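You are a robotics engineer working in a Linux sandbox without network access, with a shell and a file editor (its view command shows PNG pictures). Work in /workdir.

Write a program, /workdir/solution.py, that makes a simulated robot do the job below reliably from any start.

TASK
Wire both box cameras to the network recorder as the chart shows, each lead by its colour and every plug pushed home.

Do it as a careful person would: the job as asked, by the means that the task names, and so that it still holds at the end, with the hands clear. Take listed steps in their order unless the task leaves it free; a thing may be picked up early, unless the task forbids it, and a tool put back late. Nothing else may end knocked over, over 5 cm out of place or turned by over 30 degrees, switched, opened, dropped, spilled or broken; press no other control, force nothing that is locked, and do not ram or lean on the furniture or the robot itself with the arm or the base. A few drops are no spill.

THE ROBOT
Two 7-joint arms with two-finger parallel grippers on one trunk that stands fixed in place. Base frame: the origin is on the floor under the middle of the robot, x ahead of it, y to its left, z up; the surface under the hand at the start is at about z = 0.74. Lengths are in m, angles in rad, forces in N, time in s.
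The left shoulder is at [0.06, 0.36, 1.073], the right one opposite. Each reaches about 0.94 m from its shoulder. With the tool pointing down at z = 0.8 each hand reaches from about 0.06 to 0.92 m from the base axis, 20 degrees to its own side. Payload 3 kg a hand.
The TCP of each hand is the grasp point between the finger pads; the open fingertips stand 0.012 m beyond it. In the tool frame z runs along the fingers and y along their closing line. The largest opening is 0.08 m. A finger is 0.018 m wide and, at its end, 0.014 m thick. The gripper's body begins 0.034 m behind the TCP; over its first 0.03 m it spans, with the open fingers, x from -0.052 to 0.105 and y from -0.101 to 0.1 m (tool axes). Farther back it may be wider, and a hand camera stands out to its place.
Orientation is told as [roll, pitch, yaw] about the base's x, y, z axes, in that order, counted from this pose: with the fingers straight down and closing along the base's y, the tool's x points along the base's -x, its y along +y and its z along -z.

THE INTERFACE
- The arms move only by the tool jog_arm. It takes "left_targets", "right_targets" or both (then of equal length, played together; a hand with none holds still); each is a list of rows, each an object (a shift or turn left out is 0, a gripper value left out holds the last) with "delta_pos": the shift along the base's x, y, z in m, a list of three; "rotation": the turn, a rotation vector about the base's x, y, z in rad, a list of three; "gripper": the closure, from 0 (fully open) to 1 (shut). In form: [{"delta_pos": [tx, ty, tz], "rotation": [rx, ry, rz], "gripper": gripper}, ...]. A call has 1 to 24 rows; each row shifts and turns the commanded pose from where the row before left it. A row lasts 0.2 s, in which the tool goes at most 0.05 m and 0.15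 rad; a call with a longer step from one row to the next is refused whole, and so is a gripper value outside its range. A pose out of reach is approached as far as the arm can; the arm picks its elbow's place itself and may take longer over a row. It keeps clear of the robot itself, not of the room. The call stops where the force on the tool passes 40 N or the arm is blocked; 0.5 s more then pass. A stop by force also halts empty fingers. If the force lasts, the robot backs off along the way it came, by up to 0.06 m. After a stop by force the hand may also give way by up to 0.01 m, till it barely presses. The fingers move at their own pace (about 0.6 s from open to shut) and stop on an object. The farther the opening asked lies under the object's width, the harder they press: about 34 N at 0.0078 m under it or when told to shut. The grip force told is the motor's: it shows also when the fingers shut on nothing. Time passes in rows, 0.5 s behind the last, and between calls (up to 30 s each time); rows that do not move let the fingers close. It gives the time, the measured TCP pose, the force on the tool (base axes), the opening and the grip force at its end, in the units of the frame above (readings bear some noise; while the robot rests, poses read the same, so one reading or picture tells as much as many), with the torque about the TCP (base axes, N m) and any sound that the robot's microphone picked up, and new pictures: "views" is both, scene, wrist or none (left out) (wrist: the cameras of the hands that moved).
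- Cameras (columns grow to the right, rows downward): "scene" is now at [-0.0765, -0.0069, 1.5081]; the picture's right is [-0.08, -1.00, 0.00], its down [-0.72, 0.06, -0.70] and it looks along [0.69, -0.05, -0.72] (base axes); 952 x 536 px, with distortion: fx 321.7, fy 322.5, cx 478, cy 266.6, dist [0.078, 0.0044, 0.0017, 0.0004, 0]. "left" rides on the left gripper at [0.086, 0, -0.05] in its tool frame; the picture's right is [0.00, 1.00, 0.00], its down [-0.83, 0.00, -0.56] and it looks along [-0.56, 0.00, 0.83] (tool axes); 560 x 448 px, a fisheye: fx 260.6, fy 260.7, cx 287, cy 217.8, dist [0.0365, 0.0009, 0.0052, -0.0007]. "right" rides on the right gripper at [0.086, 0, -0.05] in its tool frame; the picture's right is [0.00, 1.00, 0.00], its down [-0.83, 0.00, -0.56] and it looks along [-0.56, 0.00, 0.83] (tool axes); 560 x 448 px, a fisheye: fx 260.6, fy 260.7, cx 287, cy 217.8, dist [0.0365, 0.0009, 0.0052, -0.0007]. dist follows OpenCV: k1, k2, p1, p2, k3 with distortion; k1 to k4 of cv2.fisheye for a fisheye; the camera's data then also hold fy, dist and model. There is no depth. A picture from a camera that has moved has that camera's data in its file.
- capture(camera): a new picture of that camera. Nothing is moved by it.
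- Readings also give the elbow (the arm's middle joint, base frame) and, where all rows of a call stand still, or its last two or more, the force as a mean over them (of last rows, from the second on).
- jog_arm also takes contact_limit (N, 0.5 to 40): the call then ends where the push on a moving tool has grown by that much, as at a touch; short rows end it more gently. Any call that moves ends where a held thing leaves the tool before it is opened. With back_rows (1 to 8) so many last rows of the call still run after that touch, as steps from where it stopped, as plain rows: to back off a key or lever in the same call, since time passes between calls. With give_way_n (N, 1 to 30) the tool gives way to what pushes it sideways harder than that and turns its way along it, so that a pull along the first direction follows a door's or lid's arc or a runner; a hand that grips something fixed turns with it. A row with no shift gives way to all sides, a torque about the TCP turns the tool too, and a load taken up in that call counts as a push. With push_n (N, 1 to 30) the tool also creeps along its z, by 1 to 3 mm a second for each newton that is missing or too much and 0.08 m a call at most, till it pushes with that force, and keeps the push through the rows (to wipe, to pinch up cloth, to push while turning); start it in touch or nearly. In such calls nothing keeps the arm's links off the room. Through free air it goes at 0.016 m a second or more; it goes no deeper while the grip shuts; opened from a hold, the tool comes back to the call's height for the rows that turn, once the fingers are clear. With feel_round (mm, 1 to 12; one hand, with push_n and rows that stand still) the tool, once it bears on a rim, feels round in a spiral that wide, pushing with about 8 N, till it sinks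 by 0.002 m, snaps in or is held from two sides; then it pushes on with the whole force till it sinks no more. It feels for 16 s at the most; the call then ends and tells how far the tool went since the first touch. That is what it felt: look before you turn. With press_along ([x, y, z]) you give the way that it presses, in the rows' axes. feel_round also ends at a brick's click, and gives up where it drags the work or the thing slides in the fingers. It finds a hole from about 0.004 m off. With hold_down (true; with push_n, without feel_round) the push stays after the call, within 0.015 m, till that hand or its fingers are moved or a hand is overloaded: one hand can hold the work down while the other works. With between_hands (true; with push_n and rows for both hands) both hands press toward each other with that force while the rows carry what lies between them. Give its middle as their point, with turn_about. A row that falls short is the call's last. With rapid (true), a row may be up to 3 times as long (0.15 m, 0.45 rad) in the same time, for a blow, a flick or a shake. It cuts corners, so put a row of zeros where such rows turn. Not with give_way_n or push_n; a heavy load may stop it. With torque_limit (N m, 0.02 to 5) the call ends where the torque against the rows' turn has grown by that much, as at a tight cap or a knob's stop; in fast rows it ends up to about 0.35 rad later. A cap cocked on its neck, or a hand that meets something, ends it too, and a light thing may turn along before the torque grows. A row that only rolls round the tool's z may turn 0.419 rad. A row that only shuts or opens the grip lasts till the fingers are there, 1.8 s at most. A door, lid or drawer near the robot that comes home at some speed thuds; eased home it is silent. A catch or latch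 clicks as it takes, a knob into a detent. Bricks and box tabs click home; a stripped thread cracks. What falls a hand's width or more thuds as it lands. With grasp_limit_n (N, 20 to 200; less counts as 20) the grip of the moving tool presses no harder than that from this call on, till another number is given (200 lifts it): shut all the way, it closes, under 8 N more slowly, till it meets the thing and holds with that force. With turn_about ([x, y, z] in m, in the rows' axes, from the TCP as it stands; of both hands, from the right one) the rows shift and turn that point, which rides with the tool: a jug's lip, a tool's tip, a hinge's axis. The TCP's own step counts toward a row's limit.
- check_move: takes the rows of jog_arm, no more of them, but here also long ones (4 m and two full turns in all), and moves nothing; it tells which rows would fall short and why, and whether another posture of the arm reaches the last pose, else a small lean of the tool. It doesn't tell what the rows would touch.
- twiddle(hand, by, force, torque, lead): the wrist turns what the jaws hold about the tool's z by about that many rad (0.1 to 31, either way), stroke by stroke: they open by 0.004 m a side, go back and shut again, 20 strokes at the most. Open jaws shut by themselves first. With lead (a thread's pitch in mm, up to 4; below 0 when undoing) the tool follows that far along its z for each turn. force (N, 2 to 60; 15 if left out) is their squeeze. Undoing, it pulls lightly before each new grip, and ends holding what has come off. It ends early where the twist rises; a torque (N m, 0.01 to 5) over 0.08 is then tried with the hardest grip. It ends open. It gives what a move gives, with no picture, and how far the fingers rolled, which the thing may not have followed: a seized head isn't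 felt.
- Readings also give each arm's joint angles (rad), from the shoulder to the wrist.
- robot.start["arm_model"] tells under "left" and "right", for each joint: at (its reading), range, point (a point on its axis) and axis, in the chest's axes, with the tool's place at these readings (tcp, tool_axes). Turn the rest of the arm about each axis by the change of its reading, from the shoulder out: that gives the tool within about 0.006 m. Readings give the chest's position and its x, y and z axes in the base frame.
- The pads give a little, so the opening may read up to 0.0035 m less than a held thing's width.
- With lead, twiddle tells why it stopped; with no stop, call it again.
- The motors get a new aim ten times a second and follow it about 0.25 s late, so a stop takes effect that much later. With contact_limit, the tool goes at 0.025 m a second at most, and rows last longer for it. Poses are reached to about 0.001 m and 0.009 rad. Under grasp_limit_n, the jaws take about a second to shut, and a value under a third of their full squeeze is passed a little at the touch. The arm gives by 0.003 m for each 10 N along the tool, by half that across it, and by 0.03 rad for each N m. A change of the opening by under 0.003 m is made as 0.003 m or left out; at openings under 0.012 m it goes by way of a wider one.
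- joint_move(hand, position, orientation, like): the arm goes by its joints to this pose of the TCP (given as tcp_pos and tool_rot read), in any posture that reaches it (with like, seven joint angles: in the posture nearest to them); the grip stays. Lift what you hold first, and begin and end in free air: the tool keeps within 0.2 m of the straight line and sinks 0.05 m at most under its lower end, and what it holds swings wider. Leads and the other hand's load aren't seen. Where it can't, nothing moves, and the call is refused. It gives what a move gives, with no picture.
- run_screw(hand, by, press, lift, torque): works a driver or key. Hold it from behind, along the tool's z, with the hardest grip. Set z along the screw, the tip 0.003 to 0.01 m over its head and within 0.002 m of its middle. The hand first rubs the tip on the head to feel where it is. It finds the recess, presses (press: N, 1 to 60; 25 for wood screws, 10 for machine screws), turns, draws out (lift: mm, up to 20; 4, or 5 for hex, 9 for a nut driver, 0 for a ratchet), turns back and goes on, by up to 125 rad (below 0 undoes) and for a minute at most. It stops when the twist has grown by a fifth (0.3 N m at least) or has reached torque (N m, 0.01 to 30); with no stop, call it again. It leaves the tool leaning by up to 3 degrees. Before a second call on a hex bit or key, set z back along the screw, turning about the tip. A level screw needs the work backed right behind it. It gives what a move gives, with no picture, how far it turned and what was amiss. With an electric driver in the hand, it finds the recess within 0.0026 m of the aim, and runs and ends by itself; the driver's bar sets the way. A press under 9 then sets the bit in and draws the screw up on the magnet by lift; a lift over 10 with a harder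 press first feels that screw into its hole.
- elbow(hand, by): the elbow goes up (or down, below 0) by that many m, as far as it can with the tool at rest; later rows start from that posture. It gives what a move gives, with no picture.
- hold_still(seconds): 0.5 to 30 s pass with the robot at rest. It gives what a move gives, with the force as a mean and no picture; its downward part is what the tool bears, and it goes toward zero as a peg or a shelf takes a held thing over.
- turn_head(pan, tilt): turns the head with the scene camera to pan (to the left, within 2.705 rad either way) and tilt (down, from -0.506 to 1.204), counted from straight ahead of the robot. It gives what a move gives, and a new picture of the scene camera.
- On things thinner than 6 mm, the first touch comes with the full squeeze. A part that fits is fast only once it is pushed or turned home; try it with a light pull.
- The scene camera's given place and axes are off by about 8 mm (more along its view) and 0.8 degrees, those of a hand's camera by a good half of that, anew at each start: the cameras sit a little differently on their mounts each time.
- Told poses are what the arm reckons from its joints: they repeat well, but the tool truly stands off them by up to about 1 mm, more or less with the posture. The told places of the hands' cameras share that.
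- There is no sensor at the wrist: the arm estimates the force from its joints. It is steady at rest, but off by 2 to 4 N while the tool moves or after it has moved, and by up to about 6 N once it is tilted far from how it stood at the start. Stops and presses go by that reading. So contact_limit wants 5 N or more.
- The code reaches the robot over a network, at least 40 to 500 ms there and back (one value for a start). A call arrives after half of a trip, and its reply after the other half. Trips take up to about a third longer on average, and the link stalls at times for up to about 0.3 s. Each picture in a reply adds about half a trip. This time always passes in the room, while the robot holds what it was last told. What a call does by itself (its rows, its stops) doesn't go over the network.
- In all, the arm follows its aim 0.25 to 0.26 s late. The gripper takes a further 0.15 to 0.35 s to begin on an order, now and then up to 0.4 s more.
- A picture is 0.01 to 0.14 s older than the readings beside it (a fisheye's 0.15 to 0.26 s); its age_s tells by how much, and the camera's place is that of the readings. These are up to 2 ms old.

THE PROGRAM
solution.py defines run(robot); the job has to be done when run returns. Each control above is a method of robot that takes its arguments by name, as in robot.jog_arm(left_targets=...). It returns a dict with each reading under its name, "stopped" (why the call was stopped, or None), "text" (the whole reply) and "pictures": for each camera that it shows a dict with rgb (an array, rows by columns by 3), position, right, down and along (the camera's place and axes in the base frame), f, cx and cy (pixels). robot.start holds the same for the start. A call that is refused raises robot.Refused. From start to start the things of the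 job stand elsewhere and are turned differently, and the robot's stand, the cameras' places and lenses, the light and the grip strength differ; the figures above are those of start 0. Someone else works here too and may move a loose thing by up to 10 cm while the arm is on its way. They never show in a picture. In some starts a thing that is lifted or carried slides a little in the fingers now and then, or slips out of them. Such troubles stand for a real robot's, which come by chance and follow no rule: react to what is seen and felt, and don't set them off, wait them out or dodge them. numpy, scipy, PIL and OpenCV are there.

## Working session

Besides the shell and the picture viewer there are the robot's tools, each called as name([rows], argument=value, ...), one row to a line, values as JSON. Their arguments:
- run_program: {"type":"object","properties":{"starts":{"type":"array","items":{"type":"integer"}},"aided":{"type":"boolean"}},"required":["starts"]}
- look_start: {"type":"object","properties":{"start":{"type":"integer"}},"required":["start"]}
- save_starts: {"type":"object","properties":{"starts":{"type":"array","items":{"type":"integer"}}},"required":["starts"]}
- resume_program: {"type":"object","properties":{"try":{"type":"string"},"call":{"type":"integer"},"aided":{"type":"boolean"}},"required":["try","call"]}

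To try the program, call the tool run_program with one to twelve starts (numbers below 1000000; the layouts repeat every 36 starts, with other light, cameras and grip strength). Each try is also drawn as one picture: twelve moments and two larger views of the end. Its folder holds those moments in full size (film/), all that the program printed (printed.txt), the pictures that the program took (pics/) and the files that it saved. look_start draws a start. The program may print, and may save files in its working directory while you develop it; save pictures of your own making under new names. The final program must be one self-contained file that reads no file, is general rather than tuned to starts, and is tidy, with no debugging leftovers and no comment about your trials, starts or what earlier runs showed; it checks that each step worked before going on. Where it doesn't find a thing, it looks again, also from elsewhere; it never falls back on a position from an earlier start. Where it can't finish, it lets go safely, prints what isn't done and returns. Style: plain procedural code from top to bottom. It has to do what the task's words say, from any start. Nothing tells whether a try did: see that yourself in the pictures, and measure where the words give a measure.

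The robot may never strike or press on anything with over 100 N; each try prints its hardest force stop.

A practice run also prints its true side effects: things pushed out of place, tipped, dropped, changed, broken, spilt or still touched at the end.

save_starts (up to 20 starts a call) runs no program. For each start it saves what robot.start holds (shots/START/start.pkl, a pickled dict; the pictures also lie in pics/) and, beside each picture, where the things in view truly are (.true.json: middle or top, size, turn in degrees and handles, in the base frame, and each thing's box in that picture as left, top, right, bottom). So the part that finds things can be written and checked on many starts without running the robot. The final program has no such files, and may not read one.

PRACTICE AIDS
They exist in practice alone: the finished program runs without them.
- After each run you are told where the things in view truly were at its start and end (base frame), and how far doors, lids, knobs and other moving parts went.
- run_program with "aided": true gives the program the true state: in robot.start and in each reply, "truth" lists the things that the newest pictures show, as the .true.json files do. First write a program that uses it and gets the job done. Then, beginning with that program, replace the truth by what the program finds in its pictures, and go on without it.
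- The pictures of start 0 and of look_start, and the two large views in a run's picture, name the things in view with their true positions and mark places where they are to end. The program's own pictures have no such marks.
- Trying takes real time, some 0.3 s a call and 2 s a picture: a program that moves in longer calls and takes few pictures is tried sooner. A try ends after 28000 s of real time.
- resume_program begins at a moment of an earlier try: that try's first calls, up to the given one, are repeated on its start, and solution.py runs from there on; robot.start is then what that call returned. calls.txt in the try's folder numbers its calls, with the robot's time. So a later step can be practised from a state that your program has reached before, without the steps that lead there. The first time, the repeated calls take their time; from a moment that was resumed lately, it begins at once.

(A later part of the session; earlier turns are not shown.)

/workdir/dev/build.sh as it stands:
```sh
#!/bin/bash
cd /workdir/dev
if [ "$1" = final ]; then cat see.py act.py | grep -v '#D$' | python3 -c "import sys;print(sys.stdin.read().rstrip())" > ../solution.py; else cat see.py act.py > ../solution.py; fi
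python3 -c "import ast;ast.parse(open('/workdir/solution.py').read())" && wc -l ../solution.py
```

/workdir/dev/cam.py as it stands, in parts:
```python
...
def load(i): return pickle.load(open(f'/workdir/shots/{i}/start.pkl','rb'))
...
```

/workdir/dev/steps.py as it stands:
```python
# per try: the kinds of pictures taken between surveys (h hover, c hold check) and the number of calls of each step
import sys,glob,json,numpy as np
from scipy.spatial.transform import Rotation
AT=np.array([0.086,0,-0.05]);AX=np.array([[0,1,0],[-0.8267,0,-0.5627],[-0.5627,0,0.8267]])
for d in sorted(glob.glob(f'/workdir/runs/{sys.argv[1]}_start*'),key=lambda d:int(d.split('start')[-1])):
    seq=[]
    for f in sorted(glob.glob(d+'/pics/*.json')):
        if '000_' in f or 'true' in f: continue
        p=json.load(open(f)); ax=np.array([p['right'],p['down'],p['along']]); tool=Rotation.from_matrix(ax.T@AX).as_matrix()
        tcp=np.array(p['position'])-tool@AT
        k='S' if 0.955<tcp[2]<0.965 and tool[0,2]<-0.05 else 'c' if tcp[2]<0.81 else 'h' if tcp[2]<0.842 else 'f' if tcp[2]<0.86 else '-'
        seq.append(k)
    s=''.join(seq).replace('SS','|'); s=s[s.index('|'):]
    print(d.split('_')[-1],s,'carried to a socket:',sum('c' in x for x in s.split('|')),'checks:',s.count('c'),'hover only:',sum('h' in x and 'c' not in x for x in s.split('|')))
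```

run_program(starts=[540015,541342,542683,544004,545346,546662,548003,549340,550661,551994,553355,554664])

```text
start 540015: the program ran to its end; ended at 399 s after 182 calls; force stops 0; side effects: none; picture: runs/031_start540015/film.png
truly, at the start (base frame, m): blue network lead middle [0.515, 0.156, 0.742]; blue network plug middle [0.6, 0.327, 0.746], turned -75.0 degrees; blue network plug middle [0.675, 0.052, 0.746], turned -75.0 degrees; red power lead middle [0.606, 0.221, 0.743]; red power plug middle [0.704, 0.276, 0.746], turned -104.0 degrees; red power plug middle [0.665, 0.125, 0.746], turned -104.0 degrees; yellow network lead middle [0.527, -0.173, 0.742]; yellow network plug middle [0.658, -0.312, 0.746], turned -89.0 degrees; yellow network plug middle [0.651, -0.027, 0.746], turned -89.0 degrees; green power lead middle [0.604, -0.211, 0.743]; green power plug middle [0.713, -0.238, 0.746], turned -60.0 degrees; green power plug middle [0.635, -0.104, 0.746], turned -60.0 degrees
truly, at the end (base frame, m): blue network lead middle [0.652, 0.161, 0.754]; blue network plug middle [0.767, 0.332, 0.78], turned -90.0 degrees; blue network plug middle [0.766, -0.014, 0.78], turned -90.0 degrees; red power lead middle [0.685, 0.213, 0.769]; red power plug middle [0.765, 0.29, 0.78], turned -90.0 degrees; red power plug middle [0.765, 0.136, 0.78], turned -90.0 degrees; yellow network lead middle [0.665, -0.112, 0.755]; yellow network plug middle [0.766, -0.31, 0.78], turned -90.0 degrees; yellow network plug middle [0.767, 0.086, 0.78], turned -90.0 degrees; green power lead middle [0.685, -0.191, 0.77]; green power plug middle [0.765, -0.268, 0.78], turned -90.0 degrees; green power plug middle [0.765, -0.114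, 0.78], turned -90.0 degrees; sensor block middle [0.588, -0.469, 0.75], turned -98.0 degrees; sensor cradle middle [0.678, -0.469, 0.749], turned -80.0 degrees; camera board middle [0.778, -0.474, 0.756], turned -90.0 degrees; dome base middle [0.64, -0.598, 0.756], turned -65.0 degrees
Both cameras are wired.

start 541342: the program ran to its end; ended at 353 s after 182 calls; force stops 0; side effects: none; picture: runs/031_start541342/film.png
truly, at the start (base frame, m): blue network lead middle [0.554, 0.127, 0.742]; blue network plug middle [0.687, 0.263, 0.746], turned -93.0 degrees; blue network plug middle [0.674, -0.022, 0.746], turned -93.0 degrees; red power lead middle [0.552, 0.114, 0.743]; red power plug middle [0.615, 0.207, 0.746], turned -78.0 degrees; red power plug middle [0.647, 0.056, 0.746], turned -78.0 degrees; yellow network lead middle [0.575, -0.228, 0.742]; yellow network plug middle [0.672, -0.393, 0.746], turned -101.0 degrees; yellow network plug middle [0.727, -0.113, 0.746], turned -101.0 degrees; green power lead middle [0.566, -0.099, 0.744]; green power plug middle [0.612, -0.193, 0.747], turned -108.0 degrees; green power plug middle [0.672, -0.067, 0.746], turned -115.0 degrees; sensor block middle [0.588, -0.519, 0.75], turned -98.0 degrees; sensor cradle middle [0.678, -0.519, 0.749], turned -80.0 degrees; camera board middle [0.778, -0.524, 0.756], turned -90.0 degrees
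truly, at the end (base frame, m): blue network lead middle [0.652, 0.111, 0.754]; blue network plug middle [0.766, 0.282, 0.78], turned -90.0 degrees; blue network plug middle [0.767, -0.063, 0.78], turned -90.0 degrees; red power lead middle [0.685, 0.163, 0.767]; red power plug middle [0.764, 0.24, 0.779], turned -90.0 degrees; red power plug middle [0.765, 0.086, 0.78], turned -90.0 degrees; yellow network lead middle [0.665, -0.162, 0.755]; yellow network plug middle [0.767, -0.36, 0.78], turned -90.0 degrees; yellow network plug middle [0.766, 0.037, 0.78], turned -90.0 degrees; green power lead middle [0.685, -0.24, 0.77]; green power plug middle [0.765, -0.318, 0.78], turned -90.0 degrees; green power plug middle [0.764, -0.164, 0.781], turned -91.0 degrees; sensor block middle [0.588, -0.519, 0.75], turned -98.0 degrees; sensor cradle middle [0.678, -0.519, 0.749], turned -80.0 degrees; camera board middle [0.778, -0.524, 0.756], turned -90.0 degrees
Both cameras are wired.

start 542683: the program ran to its end; ended at 324 s after 170 calls; force stops 0; side effects: none; picture: runs/031_start542683/film.png
truly, at the start (base frame, m): blue network lead middle [0.563, 0.201, 0.742]; blue network plug middle [0.685, 0.35, 0.746], turned -87.0 degrees; blue network plug middle [0.698, 0.066, 0.746], turned -87.0 degrees; red power lead middle [0.544, 0.148, 0.744]; red power plug middle [0.656, 0.157, 0.746], turned -129.0 degrees; red power plug middle [0.557, 0.038, 0.746], turned -128.0 degrees; yellow network lead middle [0.572, -0.178, 0.742]; yellow network plug middle [0.67, -0.343, 0.746], turned -101.0 degrees; yellow network plug middle [0.724, -0.063, 0.746], turned -101.0 degrees; green power lead middle [0.585, -0.162, 0.743]; green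 power plug middle [0.684, -0.214, 0.746], turned -74.0 degrees; green power plug middle [0.641, -0.065, 0.746], turned -74.0 degrees; sensor block middle [0.588, -0.469, 0.75], turned -98.0 degrees; sensor cradle middle [0.678, -0.469, 0.749], turned -80.0 degrees
truly, at the end (base frame, m): blue network lead middle [0.652, 0.161, 0.754]; blue network plug middle [0.767, 0.332, 0.78], turned -90.0 degrees; blue network plug middle [0.767, -0.014, 0.78], turned -90.0 degrees; red power lead middle [0.685, 0.213, 0.77]; red power plug middle [0.765, 0.29, 0.78], turned -90.0 degrees; red power plug middle [0.765, 0.136, 0.78], turned -90.0 degrees; yellow network lead middle [0.665, -0.112, 0.755]; yellow network plug middle [0.767, -0.31, 0.78], turned -90.0 degrees; yellow network plug middle [0.767, 0.086, 0.78], turned -90.0 degrees; green power lead middle [0.685, -0.191, 0.77]; green power plug middle [0.765, -0.268, 0.78], turned -90.0 degrees; green power plug middle [0.764, -0.114, 0.781], turned -90.0 degrees; sensor block middle [0.588, -0.469, 0.75], turned -98.0 degrees; sensor cradle middle [0.678, -0.469, 0.749], turned -80.0 degrees; camera board middle [0.778, -0.474, 0.756], turned -90.0 degrees; dome base middle [0.64, -0.598, 0.756], turned -65.0 degrees
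Both cameras are wired.

start 544004: the program ran to its end; ended at 382 s after 207 calls; force stops 0; side effects: none; picture: runs/031_start544004/film.png
truly, at the start (base frame, m): blue network lead middle [0.54, 0.214, 0.742]; blue network plug middle [0.692, 0.331, 0.746], turned -101.0 degrees; blue network plug middle [0.638, 0.051, 0.746], turned -101.0 degrees; red power lead middle [0.543, 0.16, 0.743]; red power plug middle [0.618, 0.243, 0.746], turned -86.0 degrees; red power plug middle [0.629, 0.088, 0.746], turned -86.0 degrees; yellow network lead middle [0.599, -0.204, 0.742]; yellow network plug middle [0.754, -0.316, 0.746], turned -78.0 degrees; yellow network plug middle [0.693, -0.038, 0.746], turned -78.0 degrees; green power lead middle [0.61, -0.21, 0.743]; green power plug middle [0.702, -0.273, 0.746], turned -80.0 degrees; green power plug middle [0.676, -0.12, 0.746], turned -80.0 degrees; sensor block middle [0.588, -0.469, 0.75], turned -98.0 degrees; sensor cradle middle [0.678, -0.469, 0.749], turned -80.0 degrees; camera board middle [0.778, -0.474, 0.756], turned -90.0 degrees; dome base middle [0.64, -0.598, 0.756], turned -65.0 degrees
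truly, at the end (base frame, m): blue network lead middle [0.652, 0.161, 0.754]; blue network plug middle [0.767, 0.332, 0.78], turned -90.0 degrees; blue network plug middle [0.767, -0.014, 0.78], turned -90.0 degrees; red power lead middle [0.684, 0.213, 0.768]; red power plug middle [0.765, 0.29, 0.78], turned -90.0 degrees; red power plug middle [0.765, 0.136, 0.78], turned -90.0 degrees; yellow network lead middle [0.665, -0.113, 0.755]; yellow network plug middle [0.766, -0.31, 0.78], turned -90.0 degrees; yellow network plug middle [0.767, 0.086, 0.78], turned -90.0 degrees; green power lead middle [0.685, -0.191, 0.769]; green power plug middle [0.765, -0.268, 0.78], turned -90.0 degrees; green power plug middle [0.765, -0.114, 0.78], turned -90.0 degrees; sensor block middle [0.588, -0.469, 0.75], turned -98.0 degrees; sensor cradle middle [0.678, -0.469, 0.749], turned -80.0 degrees; camera board middle [0.778, -0.474, 0.756], turned -90.0 degrees; dome base middle [0.64, -0.598, 0.756], turned -65.0 degrees
Both cameras are wired.

start 545346: the program ran to its end; ended at 422 s after 225 calls; force stops 0; side effects: none; picture: runs/031_start545346/film.png
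truly, at the start (base frame, m): blue network lead middle [0.558, 0.085, 0.742]; blue network plug middle [0.694, 0.219, 0.746], turned -94.0 degrees; blue network plug middle [0.675, -0.065, 0.746], turned -94.0 degrees; red power lead middle [0.632, 0.153, 0.743]; red power plug middle [0.744, 0.174, 0.746], turned -124.0 degrees; red power plug middle [0.657, 0.045, 0.746], turned -124.0 degrees; yellow network lead middle [0.555, -0.249, 0.742]; yellow network plug middle [0.656, -0.412, 0.746], turned -100.0 degrees; yellow network plug middle [0.706, -0.131, 0.746], turned -100.0 degrees; green power lead middle [0.562, -0.216, 0.743]; green power plug middle [0.596, -0.323, 0.746], turned -118.0 degrees; green power plug middle [0.669, -0.186, 0.746], turned -119.0 degrees; sensor block middle [0.588, -0.569, 0.75], turned -98.0 degrees; sensor cradle middle [0.678, -0.569, 0.749], turned -80.0 degrees
truly, at the end (base frame, m): blue network lead middle [0.651, 0.062, 0.754]; blue network plug middle [0.766, 0.232, 0.78], turned -90.0 degrees; blue network plug middle [0.767, -0.114, 0.78], turned -90.0 degrees; red power lead middle [0.684, 0.111, 0.77]; red power plug middle [0.765, 0.19, 0.78], turned -90.0 degrees; red power plug middle [0.765, 0.036, 0.78], turned -90.0 degrees; yellow network lead middle [0.665, -0.212, 0.755]; yellow network plug middle [0.767, -0.41, 0.78], turned -90.0 degrees; yellow network plug middle [0.767, -0.014, 0.78], turned -90.0 degrees; green power lead middle [0.685, -0.291, 0.766]; green power plug middle [0.765, -0.368, 0.78], turned -90.0 degrees; green power plug middle [0.765, -0.214, 0.779], turned -90.0 degrees; sensor block middle [0.588, -0.569, 0.75], turned -98.0 degrees; sensor cradle middle [0.678, -0.569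, 0.749], turned -80.0 degrees
Both cameras are wired.

start 546662: the program ran to its end; ended at 410 s after 205 calls; force stops 0; side effects: none; picture: runs/031_start546662/film.png
truly, at the start (base frame, m): blue network lead middle [0.577, 0.189, 0.743]; blue network plug middle [0.693, 0.339, 0.746], turned -85.0 degrees; blue network plug middle [0.718, 0.056, 0.746], turned -89.0 degrees; red power lead middle [0.571, 0.116, 0.743]; red power plug middle [0.66, 0.185, 0.746], turned -95.0 degrees; red power plug middle [0.644, 0.033, 0.746], turned -96.0 degrees; yellow network lead middle [0.578, -0.129, 0.742]; yellow network plug middle [0.661, -0.301, 0.746], turned -106.0 degrees; yellow network plug middle [0.739, -0.027, 0.746], turned -106.0 degrees; green power lead middle [0.583, -0.175, 0.743]; green power plug middle [0.679, -0.232, 0.746], turned -77.0 degrees; green power plug middle [0.644, -0.081, 0.746], turned -77.0 degrees
truly, at the end (base frame, m): blue network lead middle [0.651, 0.161, 0.754]; blue network plug middle [0.766, 0.332, 0.78], turned -90.0 degrees; blue network plug middle [0.766, -0.014, 0.78], turned -90.0 degrees; red power lead middle [0.685, 0.213, 0.769]; red power plug middle [0.765, 0.29, 0.78], turned -90.0 degrees; red power plug middle [0.765, 0.136, 0.78], turned -90.0 degrees; yellow network lead middle [0.665, -0.113, 0.754]; yellow network plug middle [0.767, -0.31, 0.78], turned -90.0 degrees; yellow network plug middle [0.766, 0.086, 0.78], turned -90.0 degrees; green power lead middle [0.685, -0.192, 0.769]; green power plug middle [0.765, -0.268, 0.78], turned -89.0 degrees; green power plug middle [0.765, -0.114, 0.78], turned -89.0 degrees; sensor block middle [0.588, -0.469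, 0.75], turned -98.0 degrees; sensor cradle middle [0.678, -0.469, 0.749], turned -80.0 degrees; camera board middle [0.778, -0.474, 0.756], turned -90.0 degrees; dome base middle [0.64, -0.598, 0.756], turned -65.0 degrees
Both cameras are wired.

start 548003: the program ran to its end; ended at 369 s after 201 calls; force stops 0; side effects: none; picture: runs/031_start548003/film.png
truly, at the start (base frame, m): blue network lead middle [0.5, 0.167, 0.742]; blue network plug middle [0.632, 0.305, 0.746], turned -92.0 degrees; blue network plug middle [0.621, 0.02, 0.746], turned -92.0 degrees; red power lead middle [0.567, 0.134, 0.743]; red power plug middle [0.618, 0.234, 0.746], turned -71.0 degrees; red power plug middle [0.669, 0.087, 0.746], turned -71.0 degrees; yellow network lead middle [0.526, -0.163, 0.742]; yellow network plug middle [0.633, -0.321, 0.746], turned -98.0 degrees; yellow network plug middle [0.67, -0.038, 0.746], turned -98.0 degrees; green power lead middle [0.632, -0.227, 0.743]; green power plug middle [0.735, -0.271, 0.746], turned -69.0 degrees; green power plug middle [0.68, -0.126, 0.746], turned -69.0 degrees; sensor cradle middle [0.678, -0.469, 0.749], turned -80.0 degrees; sensor block middle [0.588, -0.469, 0.75], turned -98.0 degrees; camera board middle [0.778, -0.474, 0.756], turned -90.0 degrees
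truly, at the end (base frame, m): blue network lead middle [0.652, 0.161, 0.754]; blue network plug middle [0.766, 0.332, 0.78], turned -90.0 degrees; blue network plug middle [0.766, -0.013, 0.78], turned -90.0 degrees; red power lead middle [0.685, 0.213, 0.769]; red power plug middle [0.765, 0.29, 0.78], turned -90.0 degrees; red power plug middle [0.765, 0.136, 0.78], turned -90.0 degrees; yellow network lead middle [0.665, -0.112, 0.755]; yellow network plug middle [0.767, -0.31, 0.78], turned -90.0 degrees; yellow network plug middle [0.767, 0.086, 0.78], turned -90.0 degrees; green power lead middle [0.685, -0.191, 0.769]; green power plug middle [0.765, -0.268, 0.78], turned -90.0 degrees; green power plug middle [0.765, -0.114, 0.78], turned -90.0 degrees; sensor block middle [0.588, -0.469, 0.75], turned -98.0 degrees; sensor cradle middle [0.678, -0.469, 0.749], turned -80.0 degrees; camera board middle [0.778, -0.474, 0.756], turned -90.0 degrees; dome base middle [0.64, -0.598, 0.756], turned -65.0 degrees
Both cameras are wired.

start 549340: the program ran to its end; ended at 328 s after 177 calls; force stops 0; side effects: none; picture: runs/031_start549340/film.png
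truly, at the start (base frame, m): blue network lead middle [0.571, 0.164, 0.742]; blue network plug middle [0.646, 0.34, 0.746], turned -71.0 degrees; blue network plug middle [0.737, 0.07, 0.746], turned -71.0 degrees; red power lead middle [0.57, 0.074, 0.746]; red power plug middle [0.63, 0.169, 0.746], turned -76.0 degrees; red power plug middle [0.665, 0.019, 0.746], turned -74.0 degrees; yellow network lead middle [0.463, -0.019, 0.743]; yellow network plug middle [0.542, -0.186, 0.746], turned -105.0 degrees; yellow network plug middle [0.633, 0.081, 0.747], turned -103.0 degrees; green power lead middle [0.627, -0.1, 0.743]; green power plug middle [0.666, -0.205, 0.746], turned -116.0 degrees; green power plug middle [0.733, -0.065, 0.746], turned -116.0 degrees; sensor cradle middle [0.678, -0.469, 0.749], turned -80.0 degrees; sensor block middle [0.588, -0.469, 0.75], turned -98.0 degrees; camera board middle [0.778, -0.474, 0.756], turned -90.0 degrees
truly, at the end (base frame, m): blue network lead middle [0.651, 0.161, 0.753]; blue network plug middle [0.766, 0.332, 0.78], turned -90.0 degrees; blue network plug middle [0.766, -0.013, 0.78], turned -90.0 degrees; red power lead middle [0.685, 0.213, 0.769]; red power plug middle [0.765, 0.29, 0.78], turned -90.0 degrees; red power plug middle [0.765, 0.136, 0.78], turned -90.0 degrees; yellow network lead middle [0.666, -0.115, 0.753]; yellow network plug middle [0.767, -0.31, 0.78], turned -90.0 degrees; yellow network plug middle [0.766, 0.085, 0.779], turned -87.0 degrees; green power lead middle [0.685, -0.191, 0.768]; green power plug middle [0.765, -0.268, 0.78], turned -90.0 degrees; green power plug middle [0.765, -0.114, 0.78], turned -90.0 degrees; sensor block middle [0.588, -0.469, 0.75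], turned -98.0 degrees; sensor cradle middle [0.678, -0.469, 0.749], turned -80.0 degrees; camera board middle [0.778, -0.474, 0.756], turned -90.0 degrees; dome base middle [0.64, -0.598, 0.756], turned -65.0 degrees
Both cameras are wired.

start 550661: the program ran to its end; ended at 391 s after 182 calls; force stops 0; side effects: none; picture: runs/031_start550661/film.png
truly, at the start (base frame, m): blue network lead middle [0.535, 0.27, 0.742]; blue network plug middle [0.68, 0.395, 0.746], turned -98.0 degrees; blue network plug middle [0.642, 0.112, 0.746], turned -98.0 degrees; red power lead middle [0.639, 0.287, 0.743]; red power plug middle [0.732, 0.35, 0.746], turned -100.0 degrees; red power plug middle [0.705, 0.197, 0.746], turned -100.0 degrees; yellow network lead middle [0.496, -0.074, 0.742]; yellow network plug middle [0.59, -0.24, 0.746], turned -102.0 degrees; yellow network plug middle [0.651, 0.038, 0.746], turned -102.0 degrees; green power lead middle [0.638, -0.059, 0.743]; green power plug middle [0.7, -0.151, 0.746], turned -102.0 degrees; green power plug middle [0.733, 0.0, 0.746], turned -102.0 degrees; sensor block middle [0.588, -0.419, 0.75], turned -98.0 degrees; sensor cradle middle [0.678, -0.419, 0.749], turned -80.0 degrees; wiring chart middle [0.992, 0.086, 0.873], turned -93.0 degrees
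truly, at the end (base frame, m): blue network lead middle [0.652, 0.211, 0.753]; blue network plug middle [0.766, 0.382, 0.78], turned -90.0 degrees; blue network plug middle [0.766, 0.036, 0.78], turned -90.0 degrees; red power lead middle [0.685, 0.263, 0.769]; red power plug middle [0.765, 0.34, 0.78], turned -90.0 degrees; red power plug middle [0.765, 0.186, 0.78], turned -90.0 degrees; yellow network lead middle [0.665, -0.062, 0.755]; yellow network plug middle [0.767, -0.26, 0.78], turned -90.0 degrees; yellow network plug middle [0.766, 0.136, 0.78], turned -90.0 degrees; green power lead middle [0.685, -0.141, 0.768]; green power plug middle [0.765, -0.218, 0.78], turned -90.0 degrees; green power plug middle [0.765, -0.064, 0.78], turned -90.0 degrees; sensor block middle [0.588, -0.419, 0.75], turned -98.0 degrees; sensor cradle middle [0.678, -0.419, 0.749], turned -80.0 degrees; camera board middle [0.778, -0.424, 0.756], turned -90.0 degrees; dome base middle [0.64, -0.548, 0.756], turned -65.0 degrees
Both cameras are wired.

start 551994: the program ran to its end; ended at 407 s after 201 calls; force stops 1, the hardest at 40 N; side effects: none; picture: runs/031_start551994/film.png
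truly, at the start (base frame, m): blue network lead middle [0.547, 0.169, 0.742]; blue network plug middle [0.665, 0.319, 0.746], turned -86.0 degrees; blue network plug middle [0.682, 0.035, 0.746], turned -87.0 degrees; red power lead middle [0.556, 0.163, 0.743]; red power plug middle [0.653, 0.219, 0.746], turned -104.0 degrees; red power plug middle [0.616, 0.068, 0.746], turned -104.0 degrees; yellow network lead middle [0.488, -0.127, 0.742]; yellow network plug middle [0.546, -0.309, 0.746], turned -114.0 degrees; yellow network plug middle [0.662, -0.048, 0.746], turned -114.0 degrees; green power lead middle [0.59, -0.192, 0.743]; green power plug middle [0.647, -0.289, 0.746], turned -106.0 degrees; green power plug middle [0.689, -0.14, 0.746], turned -106.0 degrees
truly, at the end (base frame, m): blue network lead middle [0.651, 0.112, 0.754]; blue network plug middle [0.767, 0.282, 0.78], turned -90.0 degrees; blue network plug middle [0.766, -0.064, 0.78], turned -90.0 degrees; red power lead middle [0.685, 0.163, 0.769]; red power plug middle [0.765, 0.24, 0.78], turned -90.0 degrees; red power plug middle [0.765, 0.086, 0.78], turned -90.0 degrees; yellow network lead middle [0.665, -0.162, 0.755]; yellow network plug middle [0.766, -0.36, 0.78], turned -90.0 degrees; yellow network plug middle [0.767, 0.036, 0.78], turned -90.0 degrees; green power lead middle [0.685, -0.241, 0.767]; green power plug middle [0.765, -0.318, 0.779], turned -90.0 degrees; green power plug middle [0.765, -0.164, 0.78], turned -90.0 degrees; sensor block middle [0.588, -0.519, 0.75], turned -98.0 degrees; sensor cradle middle [0.678, -0.519, 0.749], turned -80.0 degrees; camera board middle [0.778, -0.524, 0.756], turned -90.0 degrees
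Both cameras are wired.

start 553355: the program ran to its end; ended at 376 s after 214 calls; force stops 0; side effects: none; picture: runs/031_start553355/film.png
truly, at the start (base frame, m): blue network lead middle [0.535, 0.204, 0.742]; blue network plug middle [0.642, 0.362, 0.746], turned -82.0 degrees; blue network plug middle [0.68, 0.08, 0.746], turned -82.0 degrees; red power lead middle [0.673, 0.134, 0.743]; red power plug middle [0.769, 0.191, 0.746], turned -103.0 degrees; red power plug middle [0.734, 0.04, 0.746], turned -103.0 degrees; yellow network lead middle [0.547, -0.218, 0.742]; yellow network plug middle [0.718, -0.302, 0.746], turned -68.0 degrees; yellow network plug middle [0.61, -0.038, 0.746], turned -68.0 degrees; green power lead middle [0.674, -0.107, 0.743]; green power plug middle [0.768, -0.167, 0.746], turned -78.0 degrees; green power plug middle [0.737, -0.015, 0.746], turned -78.0 degrees; sensor block middle [0.588, -0.469, 0.75], turned -98.0 degrees; sensor cradle middle [0.678, -0.469, 0.749], turned -80.0 degrees; camera board middle [0.778, -0.474, 0.756], turned -90.0 degrees
truly, at the end (base frame, m): blue network lead middle [0.652, 0.16, 0.754]; blue network plug middle [0.766, 0.332, 0.78], turned -90.0 degrees; blue network plug middle [0.766, -0.014, 0.78], turned -89.0 degrees; red power lead middle [0.684, 0.213, 0.77]; red power plug middle [0.764, 0.29, 0.78], turned -90.0 degrees; red power plug middle [0.765, 0.136, 0.78], turned -90.0 degrees; yellow network lead middle [0.665, -0.112, 0.754]; yellow network plug middle [0.767, -0.31, 0.78], turned -90.0 degrees; yellow network plug middle [0.766, 0.086, 0.78], turned -90.0 degrees; green power lead middle [0.685, -0.19, 0.769]; green power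 plug middle [0.765, -0.268, 0.78], turned -90.0 degrees; green power plug middle [0.764, -0.114, 0.781], turned -90.0 degrees; sensor block middle [0.588, -0.469, 0.75], turned -98.0 degrees; sensor cradle middle [0.678, -0.469, 0.749], turned -80.0 degrees; camera board middle [0.778, -0.474, 0.756], turned -90.0 degrees; dome base middle [0.64, -0.598, 0.756], turned -65.0 degrees
Both cameras are wired.

start 554664: the program ran to its end; ended at 422 s after 213 calls; force stops 0; side effects: none; picture: runs/031_start554664/film.png
truly, at the start (base frame, m): blue network lead middle [0.511, 0.268, 0.742]; blue network plug middle [0.585, 0.43, 0.746], turned -70.0 degrees; blue network plug middle [0.682, 0.162, 0.746], turned -70.0 degrees; red power lead middle [0.585, 0.317, 0.743]; red power plug middle [0.686, 0.365, 0.746], turned -108.0 degrees; red power plug middle [0.637, 0.218, 0.746], turned -108.0 degrees; yellow network lead middle [0.521, -0.016, 0.743]; yellow network plug middle [0.605, -0.188, 0.746], turned -109.0 degrees; yellow network plug middle [0.7, 0.081, 0.746], turned -110.0 degrees; green power lead middle [0.536, 0.008, 0.743]; green power plug middle [0.644, -0.022, 0.746], turned -61.0 degrees; green power plug middle [0.57, 0.114, 0.746], turned -61.0 degrees; sensor block middle [0.588, -0.369, 0.75], turned -98.0 degrees; sensor cradle middle [0.678, -0.369, 0.749], turned -80.0 degrees
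truly, at the end (base frame, m): blue network lead middle [0.654, 0.271, 0.754]; blue network plug middle [0.766, 0.432, 0.78], turned -90.0 degrees; blue network plug middle [0.766, 0.086, 0.78], turned -90.0 degrees; red power lead middle [0.685, 0.314, 0.77]; red power plug middle [0.764, 0.391, 0.78], turned -91.0 degrees; red power plug middle [0.765, 0.236, 0.78], turned -90.0 degrees; yellow network lead middle [0.658, -0.014, 0.756]; yellow network plug middle [0.767, -0.209, 0.78], turned -90.0 degrees; yellow network plug middle [0.766, 0.186, 0.78], turned -90.0 degrees; green power lead middle [0.684, -0.091, 0.772]; green power plug middle [0.765, -0.168, 0.781], turned -90.0 degrees; green power plug middle [0.764, -0.014, 0.781], turned -91.0 degrees; sensor block middle [0.588, -0.369, 0.75], turned -98.0 degrees; sensor cradle middle [0.678, -0.369, 0.749], turned -80.0 degrees; dome base middle [0.64, -0.498, 0.756], turned -65.0 degrees; camera board middle [0.778, -0.374, 0.756], turned -90.0 degrees
Both cameras are wired.
```

```bash
cd /workdir; python3 dev/steps.py 031; ls runs/031_start551994; grep -n -i "stop\|force" runs/031_start551994/calls.txt | head -30; head -c 1500 runs/031_start551994/calls.txt
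```

```text
start540015 |hc|hc|hc|hc|hc|hc|h|hc|hc|fff carried to a socket: 8 checks: 8 hover only: 1
start541342 |hc|hc|h|hc|hc|hc|hc|hc|hc|fff carried to a socket: 8 checks: 8 hover only: 1
start542683 |hc|hc|hc|hc|hc|hc|hc|hc|fff carried to a socket: 8 checks: 8 hover only: 0
start544004 |hc|hc||hc|hc||hc|hc|h|hc|hc|fff carried to a socket: 8 checks: 8 hover only: 1
start545346 |hc|hc|h|hc||hc|hc|hc|h|hc|hc|fff|fff carried to a socket: 8 checks: 8 hover only: 2
start546662 |hc|hc|h|h||hc||hc||hc||hc||hc||hc|fff carried to a socket: 8 checks: 8 hover only: 2
start548003 |hc|hc|h|hc|hc|hc|hc|h|hc|hc|fff carried to a socket: 8 checks: 8 hover only: 2
start549340 |hc|hc|hc|hc|hc|hc|hc||hc|fff carried to a socket: 8 checks: 8 hover only: 0
start550661 |hc|hc|hc|hc|hc|hc|h|hc|hc|fff carried to a socket: 8 checks: 8 hover only: 1
start551994 |hc|hc|hc|hc|hc|hc|h|hc|hc|hc|fff carried to a socket: 9 checks: 9 hover only: 1
start553355 |hc||hc||hc|h||hc|hc|hc|hc|hc|fff carried to a socket: 8 checks: 8 hover only: 1
start554664 |hc|hc|||hc|h|hc|hc|hc|hc|hc|fff|fff carried to a socket: 8 checks: 8 hover only: 1
calls.txt
film
film.png
pics
printed.txt
solution.py
1 2.5 s jog_arm
2 6.8 s jog_arm
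3 15.3 s jog_arm
4 18.1 s jog_arm
5 21.9 s jog_arm
6 24.5 s jog_arm
7 27.8 s jog_arm
8 30.1 s jog_arm
9 33.2 s jog_arm
10 39.0 s jog_arm
11 42.7 s jog_arm
12 44.8 s jog_arm
13 45.9 s jog_arm
14 47.0 s jog_arm
15 48.6 s jog_arm
16 49.9 s jog_arm
17 51.3 s jog_arm
18 52.4 s jog_arm
19 53.8 s jog_arm
20 56.5 s jog_arm
21 58.6 s jog_arm
22 60.2 s jog_arm
23 61.1 s jog_arm
24 66.2 s jog_arm
25 67.1 s jog_arm
26 68.1 s jog_arm
27 69.8 s jog_arm
28 71.2 s jog_arm
29 73.6 s jog_arm
30 77.1 s jog_arm
31 78.2 s jog_arm
32 79.3 s jog_arm
33 80.9 s jog_arm
34 82.3 s jog_arm
35 83.7 s jog_arm
36 84.8 s jog_arm
37 86.2 s jog_arm
38 90.6 s jog_arm
39 92.5 s jog_arm
40 94.3 s jog_arm
41 95.2 s jog_arm
42 99.8 s jog_arm
43 100.7 s jog_arm
44 101.7 s jog_arm
45 103.7 s jog_arm
46 105.0 s jog_arm
47 108.1 s jog_arm
48 111.0 s jog_arm
49 113.3 s jog_arm
50 114.4 s jog_arm
51 115.5 s jog_arm
52 117.2 s jog_arm
53 118.6 s jog_arm
54 119.9 s jog_arm
55 121.1 s jog_arm
56 122.4 s jog_arm
57 128.0 s jog_arm
58 130.0 s jog_arm
59 131.5 s jog_arm
60 132.5 s jog_arm
61 136.8 s jog_arm
62 137.9 s jog_arm
63 138.9 s jog_arm
64 140.7 s jog_arm
65 142.1 s jog_arm
66 144.2 s jog_arm
67 147.3 s jog_arm
68 148.4 s jog_arm
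69 149.7 s jog_arm
70 151.3 s jog_arm
71 152.6 s jog_arm
72 153.9 s jog_arm
73 155.1 s jog_arm
74 156.4 s jog_arm
75 160.4 s jog_arm
76 162.3 s jog_arm
77 164.0 s jog_arm
78 165.0 s jog_arm
79 169.4 s jog_arm
80 170.3 s jog_arm
81 171.3 s jog_arm
82 172.9 s jog
```

View /workdir/runs/031_start551994/film.png

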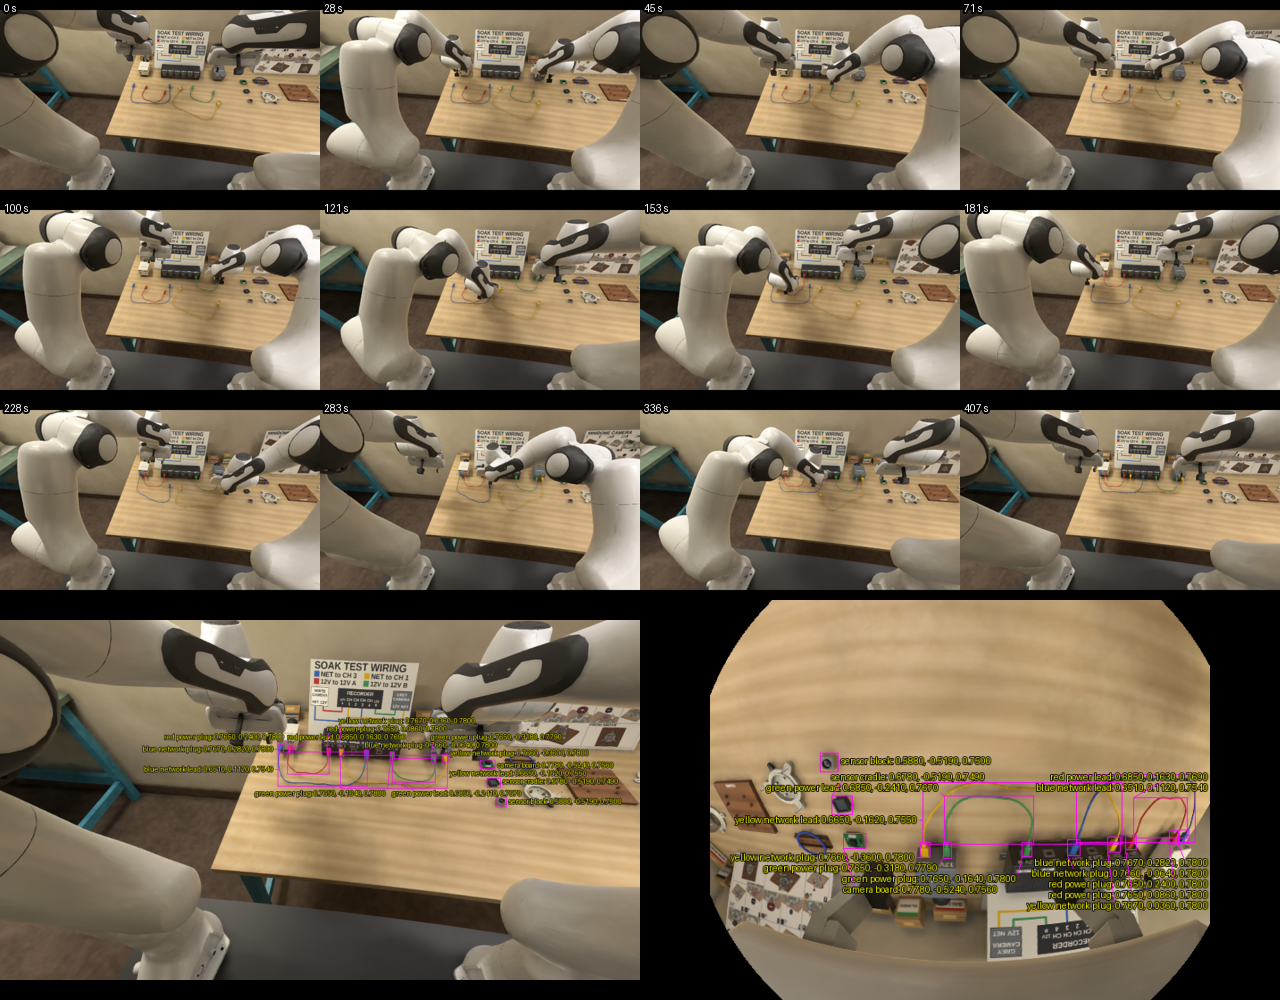

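```bash
cd /workdir/dev; cp ../solution.py final_031.py; ./build.sh; cat summ.py; grep -n '#D$' act.py | head -70
```

```text
1180 ../solution.py
import sys,glob,re
for d in sorted(glob.glob(f'/workdir/runs/{sys.argv[1]}_start*'),key=lambda d:int(d.split('start')[-1])):
    L=open(d+'/log.txt').read().split('\n');P=[l for l in open(d+'/printed.txt').read().split('\n') if l]
    seq=''
    for l in L:
        w=l.split()
        if not w: continue
        if w[0]=='job': seq+=' '+w[3][0].upper()+('r' if 'recorder' in l else 'c');t=w[2]
        elif w[0]=='aside': seq+='(aside '+w[1][0]+('' if w[-1]=='True' else '-none' if w[-2]=='None' else '-FAIL')+')'
        elif w[0]=='draw': seq+='(draw)'
        elif w[0]=='hemmed' and w[1]=='True': seq+='^'
        elif w[0]=='entered': seq+='.'
        elif w[0]=='inserted': seq+='+' if w[1]=='True' else 'X'
        elif w[0]=='again': seq+=' again'+w[-1][0]
        elif w[0]=='no' or w[0]=='not': seq+='['+' '.join(w[:4])+']'
        elif w[0]=='short': seq+='[short]'
        elif w[0]=='call' and (' None stopped' not in l): seq+='{'+' '.join(w[1:5])+'}'
        elif w[0]=='call' and 'as was asked' not in l: seq+='{'+l.strip()[:90]+'}'
    ins=[float(re.search(r'\) (\S+) ',l).group(1)) for l in L if 'inspect' in l]
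    print(d.split('_')[-1],seq,'| insp',(min(ins),max(ins),len(ins)) if ins else None,'|',t,P[-1][:100] if P else None)
21:    import pickle, sys; v = mounted_view(rig["now"]["pictures"][hand], *told_pose(rig, hand), rig["mounts"][hand]); v.pop("rgb"); rig.setdefault("log", []).append((hand, rig["calls"], sys._getframe(1).f_code.co_name, np.array(rig["now"]["pictures"][hand]["position"]), v)); pickle.dump((rig["log"], rig["devices"]), open("views.pkl", "wb")) #D
60:        rig["calls"] += 1 #D
61:        if reply.get("heard") not in (None, "snap") or (reply["stopped"] and options.get("contact_limit", 0) < 20): dbg("      call", rig["calls"], list(goals), reply.get("heard"), (reply["stopped"] or "")[:90], [reply[h + "_contact_force"] for h in goals]) #D
72:        dbg("      short", hand, told_pose(rig, hand)[0], goals[hand][0]) #D
131:            dbg("mount", hand, np.round(mount[0] * 1000, 1), share) #D
157:        dbg("recorder guess", guess) #D
239:        dbg("  lookout", before, "left missing", 8 - len(rig["filled"]) - len(plugs)) #D
310:            dbg("    not found at hover") #D
313:        dbg("    near", np.round(near["centre"], 4), round(near["yaw"], 2), round(near["share"], 2)) #D
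316:            dbg("    no plan at hover") #D
325:        dbg("    grasp", np.round(place, 4), np.round(rig["now"][hand + "_tool_rot"], 2), rig["now"][hand + "_width"], rig["now"][hand + "_grasp_force"]) #D
354:    dbg("    hold", np.round((seen[0] - hold[0]) @ hold[1] * 1000, 1), np.round(Rotation.from_matrix(hold[1].T @ seen[1]).as_rotvec(), 3), np.round([f[2] for f in fits], 2)) #D
355:    truth_hold(rig, hand, colour, centre, axes) #D
356:    rig["log"][-1][4].update(colour=colour, hold=hold, truth=[t for t in rig["now"].get("truth", []) if colour in t["name"] and "plug" in t["name"]]) #D
374:        dbg("    pushed", limit, round(missing * 1000, 1), rig["snapped"], rig["now"][hand + "_contact_force"]) #D
382:        dbg("    press", round((home - held_plug(rig, hand, hold)[0]) @ ahead * 1000, 1), rig["now"][hand + "_contact_force"]) #D
414:        dbg("    hole", None if hole is None else np.round((hole - socket_place(device, *socket)) * 1000, 1)) #D
422:        dbg("    entered", np.round(miss * 1000, 1), np.round((held_plug(rig, hand, hold)[0] - mouth) * 1000, 1)) #D
495:        dbg("    no draw plan") #D
514:    dbg("    draw", hand, np.round(place, 3), round(yaw, 2), index, angle, round(length, 2), round(cost((angle, length)))) #D
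518:    dbg("    hemmed", hemmed_in) #D
522:            dbg("    cable width", rig["now"][hand + "_width"], rig["now"][hand + "_tcp_pos"]) #D
532:        dbg("    no success drawing") #D
606:    dbg("job", rig["calls"], rig["now"]["time"], plug["colour"], np.round(plug["centre"], 3), round(plug["yaw"], 2), socket, rank(rig, job, jobs), leads_over(plug)) #D
611:            dbg("  aside", other[0]["colour"], np.round(other[0]["centre"], 3), np.round(spot, 3), hand, hold is not None) #D
626:        dbg("  inserted", done) #D
642:    dbg("  inspect", socket, round((home - centre) @ axes[:, 0] * 1000, 1), np.round([f[2] for f in fits], 2)) #D
672:    dbg("  again", socket, done) #D
683:    dbg(rig["devices"]) #D
686:    dbg(rig["wiring"]) #D
693:        dbg("survey", len(rig["filled"]), [(p["colour"], np.round(p["centre"][:2], 3).tolist(), round(float(p["yaw"]), 2), round(float(p["share"]), 2)) for p in plugs]) #D
721:    rig["calls"] = 0 #D
735:def truth_hold(rig, hand, colour, centre, axes): #D
736:    for t in rig["now"].get("truth", []): #D
737:        if colour in t["name"] and "plug" in t["name"] and np.linalg.norm(np.array(t["centre"]) - centre) < 0.03: #D
738:            c = np.array(t["centre"]) - (0.0015 * axes[:, 0] if KIND[colour] == "net" else 0) #D
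739:            dbg("      truth err", np.round((centre - c) * 1000, 1), "tilt", t["tilt"], "fit", round(90 + np.degrees(np.arcsin(axes[2, 0])), 1), "yaw", t["yaw"], "in tool", np.round((c - told_pose(rig, hand)[0]) * 1000, 1)) #D
740:def dbg(*a): #D
741:    with open("log.txt", "a") as f: print(*a, file=f) #D
```

run_program(starts=[551994,549340])

```text
start 551994: the program ran to its end; ended at 373 s after 183 calls; force stops 0; side effects: none; picture: runs/032_start551994/film.png
truly, at the start (base frame, m): blue network lead middle [0.547, 0.169, 0.742]; blue network plug middle [0.665, 0.319, 0.746], turned -86.0 degrees; blue network plug middle [0.682, 0.035, 0.746], turned -87.0 degrees; red power lead middle [0.556, 0.163, 0.743]; red power plug middle [0.653, 0.219, 0.746], turned -104.0 degrees; red power plug middle [0.616, 0.068, 0.746], turned -104.0 degrees; yellow network lead middle [0.488, -0.127, 0.742]; yellow network plug middle [0.546, -0.309, 0.746], turned -114.0 degrees; yellow network plug middle [0.662, -0.048, 0.746], turned -114.0 degrees; green power lead middle [0.59, -0.192, 0.743]; green power plug middle [0.647, -0.289, 0.746], turned -106.0 degrees; green power plug middle [0.689, -0.14, 0.746], turned -106.0 degrees
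truly, at the end (base frame, m): blue network lead middle [0.651, 0.111, 0.753]; blue network plug middle [0.766, 0.282, 0.78], turned -90.0 degrees; blue network plug middle [0.766, -0.064, 0.78], turned -90.0 degrees; red power lead middle [0.685, 0.163, 0.769]; red power plug middle [0.765, 0.24, 0.78], turned -90.0 degrees; red power plug middle [0.765, 0.086, 0.78], turned -90.0 degrees; yellow network lead middle [0.665, -0.162, 0.755]; yellow network plug middle [0.767, -0.36, 0.78], turned -90.0 degrees; yellow network plug middle [0.767, 0.036, 0.78], turned -90.0 degrees; green power lead middle [0.685, -0.241, 0.771]; green power plug middle [0.764, -0.318, 0.781], turned -90.0 degrees; green power plug middle [0.765, -0.164, 0.78], turned -90.0 degrees; sensor block middle [0.588, -0.519, 0.75], turned -98.0 degrees; sensor cradle middle [0.678, -0.519, 0.749], turned -80.0 degrees; camera board middle [0.778, -0.524, 0.756], turned -90.0 degrees
Both cameras are wired.

start 549340: the program ran to its end; ended at 353 s after 193 calls; force stops 0; side effects: none; picture: runs/032_start549340/film.png
truly, at the start (base frame, m): blue network lead middle [0.571, 0.164, 0.742]; blue network plug middle [0.646, 0.34, 0.746], turned -71.0 degrees; blue network plug middle [0.737, 0.07, 0.746], turned -71.0 degrees; red power lead middle [0.57, 0.074, 0.746]; red power plug middle [0.63, 0.169, 0.746], turned -76.0 degrees; red power plug middle [0.665, 0.019, 0.746], turned -74.0 degrees; yellow network lead middle [0.463, -0.019, 0.743]; yellow network plug middle [0.542, -0.186, 0.746], turned -105.0 degrees; yellow network plug middle [0.633, 0.081, 0.747], turned -103.0 degrees; green power lead middle [0.627, -0.1, 0.743]; green power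 plug middle [0.666, -0.205, 0.746], turned -116.0 degrees; green power plug middle [0.733, -0.065, 0.746], turned -116.0 degrees; sensor cradle middle [0.678, -0.469, 0.749], turned -80.0 degrees; sensor block middle [0.588, -0.469, 0.75], turned -98.0 degrees; camera board middle [0.778, -0.474, 0.756], turned -90.0 degrees
truly, at the end (base frame, m): blue network lead middle [0.651, 0.161, 0.754]; blue network plug middle [0.766, 0.332, 0.78], turned -90.0 degrees; blue network plug middle [0.767, -0.013, 0.78], turned -90.0 degrees; red power lead middle [0.685, 0.213, 0.768]; red power plug middle [0.765, 0.29, 0.78], turned -90.0 degrees; red power plug middle [0.765, 0.136, 0.78], turned -90.0 degrees; yellow network lead middle [0.665, -0.113, 0.754]; yellow network plug middle [0.767, -0.31, 0.78], turned -90.0 degrees; yellow network plug middle [0.766, 0.086, 0.78], turned -90.0 degrees; green power lead middle [0.685, -0.191, 0.769]; green power plug middle [0.765, -0.268, 0.78], turned -90.0 degrees; green power plug middle [0.765, -0.114, 0.78], turned -90.0 degrees; sensor block middle [0.588, -0.469, 0.75], turned -98.0 degrees; sensor cradle middle [0.678, -0.469, 0.749], turned -80.0 degrees; camera board middle [0.778, -0.474, 0.756], turned -90.0 degrees; dome base middle [0.64, -0.598, 0.756], turned -65.0 degrees
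Both cameras are wired.
```

```bash
cd /workdir/runs/031_start551994; awk '{d=$2-p; p=$2; printf "%s:%.1f(%.1f) ", $1,$2,d} END{print ""}' calls.txt; python3 - <<'E'
import sys,glob,json,numpy as np
from scipy.spatial.transform import Rotation
AT=np.array([0.086,0,-0.05]);AX=np.array([[0,1,0],[-0.8267,0,-0.5627],[-0.5627,0,0.8267]])
for f in sorted(glob.glob('pics/*.json')):
    if '000_' in f or 'true' in f: continue
    p=json.load(open(f)); ax=np.array([p['right'],p['down'],p['along']]); tool=Rotation.from_matrix(ax.T@AX).as_matrix()
    tcp=np.array(p['position'])-tool@AT
    if tcp[2]<0.9: print(f,np.round(tcp,3))
E
```

```text
1:2.5(2.5) 2:6.8(4.3) 3:15.3(8.5) 4:18.1(2.8) 5:21.9(3.8) 6:24.5(2.6) 7:27.8(3.3) 8:30.1(2.3) 9:33.2(3.1) 10:39.0(5.8) 11:42.7(3.7) 12:44.8(2.1) 13:45.9(1.1) 14:47.0(1.1) 15:48.6(1.6) 16:49.9(1.3) 17:51.3(1.4) 18:52.4(1.1) 19:53.8(1.4) 20:56.5(2.7) 21:58.6(2.1) 22:60.2(1.6) 23:61.1(0.9) 24:66.2(5.1) 25:67.1(0.9) 26:68.1(1.0) 27:69.8(1.7) 28:71.2(1.4) 29:73.6(2.4) 30:77.1(3.5) 31:78.2(1.1) 32:79.3(1.1) 33:80.9(1.6) 34:82.3(1.4) 35:83.7(1.4) 36:84.8(1.1) 37:86.2(1.4) 38:90.6(4.4) 39:92.5(1.9) 40:94.3(1.8) 41:95.2(0.9) 42:99.8(4.6) 43:100.7(0.9) 44:101.7(1.0) 45:103.7(2.0) 46:105.0(1.3) 47:108.1(3.1) 48:111.0(2.9) 49:113.3(2.3) 50:114.4(1.1) 51:115.5(1.1) 52:117.2(1.7) 53:118.6(1.4) 54:119.9(1.3) 55:121.1(1.2) 56:122.4(1.3) 57:128.0(5.6) 58:130.0(2.0) 59:131.5(1.5) 60:132.5(1.0) 61:136.8(4.3) 62:137.9(1.1) 63:138.9(1.0) 64:140.7(1.8) 65:142.1(1.4) 66:144.2(2.1) 67:147.3(3.1) 68:148.4(1.1) 69:149.7(1.3) 70:151.3(1.6) 71:152.6(1.3) 72:153.9(1.3) 73:155.1(1.2) 74:156.4(1.3) 75:160.4(4.0) 76:162.3(1.9) 77:164.0(1.7) 78:165.0(1.0) 79:169.4(4.4) 80:170.3(0.9) 81:171.3(1.0) 82:172.9(1.6) 83:174.2(1.3) 84:176.6(2.4) 85:180.1(3.5) 86:181.2(1.1) 87:182.4(1.2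) 88:183.9(1.5) 89:185.3(1.4) 90:186.7(1.4) 91:187.9(1.2) 92:189.2(1.3) 93:192.9(3.7) 94:194.9(2.0) 95:196.5(1.6) 96:197.4(0.9) 97:202.2(4.8) 98:203.2(1.0) 99:204.2(1.0) 100:205.9(1.7) 101:207.3(1.4) 102:209.9(2.6) 103:213.4(3.5) 104:214.4(1.0) 105:215.7(1.3) 106:217.2(1.5) 107:218.7(1.5) 108:219.9(1.2) 109:221.0(1.1) 110:222.4(1.4) 111:228.0(5.6) 112:231.6(3.6) 113:233.6(2.0) 114:235.1(1.5) 115:236.1(1.0) 116:241.0(4.9) 117:242.0(1.0) 118:243.0(1.0) 119:244.6(1.6) 120:246.0(1.4) 121:248.6(2.6) 122:251.4(2.8) 123:254.0(2.6) 124:255.1(1.1) 125:256.3(1.2) 126:257.8(1.5) 127:259.1(1.3) 128:260.5(1.4) 129:261.6(1.1) 130:263.0(1.4) 131:266.6(3.6) 132:267.6(1.0) 133:268.6(1.0) 134:270.2(1.6) 135:271.6(1.4) 136:272.9(1.3) 137:274.5(1.6) 138:277.0(2.5) 139:280.5(3.5) 140:283.4(2.9) 141:284.5(1.1) 142:285.7(1.2) 143:287.3(1.6) 144:288.7(1.4) 145:290.0(1.3) 146:291.2(1.2) 147:292.5(1.3) 148:297.7(5.2) 149:299.7(2.0) 150:301.2(1.5) 151:302.2(1.0) 152:307.2(5.0) 153:308.1(0.9) 154:309.1(1.0) 155:310.9(1.8) 156:312.3(1.4) 157:315.2(2.9) 158:318.1(2.9) 159:320.8(2.7) 160:321.9(1.1) 161:323.0(1.1) 162:324.6(1.6) 163:326.0(1.4) 164:327.2(1.2) 165:328.9(1.7) 166:330.2(1.3) 167:335.8(5.6) 168:338.0(2.2) 169:339.9(1.9) 170:342.6(2.7) 171:343.7(1.1) 172:345.3(1.6) 173:346.6(1.3) 174:347.8(1.2) 175:349.3(1.5) 176:351.8(2.5) 177:355.6(3.8) 178:358.3(2.7) 179:359.4(1.1) 180:360.8(1.4) 181:362.3(1.5) 182:363.7(1.4) 183:365.0(1.3) 184:366.2(1.2) 185:367.7(1.5) 186:373.2(5.5) 187:375.4(2.2) 188:377.4(2.0) 189:379.1(1.7) 190:380.1(1.0) 191:384.6(4.5) 192:385.6(1.0) 193:386.5(0.9) 194:388.1(1.6) 195:389.5(1.4) 196:392.9(3.4) 197:396.4(3.5) 198:398.7(2.3) 199:401.3(2.6) 200:404.4(3.1) 201:406.7(2.3) 
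pics/001_left.json [0.45 0.22 0.88]
pics/001_right.json [ 0.451 -0.219  0.88 ]
pics/006_right.json [ 0.72  -0.036  0.849]
pics/009_left.json [0.722 0.26  0.849]
pics/010_right.json [ 0.719 -0.338  0.85 ]
pics/018_right.json [ 0.688 -0.138  0.835]
pics/030_right.json [ 0.723 -0.162  0.774]
pics/041_right.json [ 0.646 -0.29   0.835]
pics/053_right.json [ 0.725 -0.318  0.774]
pics/065_left.json [0.615 0.067 0.834]
pics/077_left.json [0.724 0.086 0.775]
pics/088_left.json [0.656 0.219 0.834]
pics/098_left.json [0.723 0.239 0.772]
pics/109_left.json [0.663 0.32  0.835]
pics/120_left.json [0.721 0.282 0.776]
pics/130_right.json [ 0.544 -0.308  0.836]
pics/142_right.json [ 0.72  -0.362  0.775]
pics/153_right.json [ 0.663 -0.05   0.835]
pics/172_right.json [0.681 0.035 0.835]
pics/182_right.json [ 0.72  -0.064  0.776]
pics/194_left.json [ 0.597 -0.046  0.833]
pics/205_left.json [0.721 0.035 0.774]
pics/215_left.json [ 0.598 -0.048  0.834]
pics/226_left.json [0.721 0.035 0.775]
pics/235_left.json [0.72  0.261 0.848]
pics/238_right.json [ 0.721 -0.039  0.849]
pics/239_right.json [ 0.721 -0.339  0.85 ]
```

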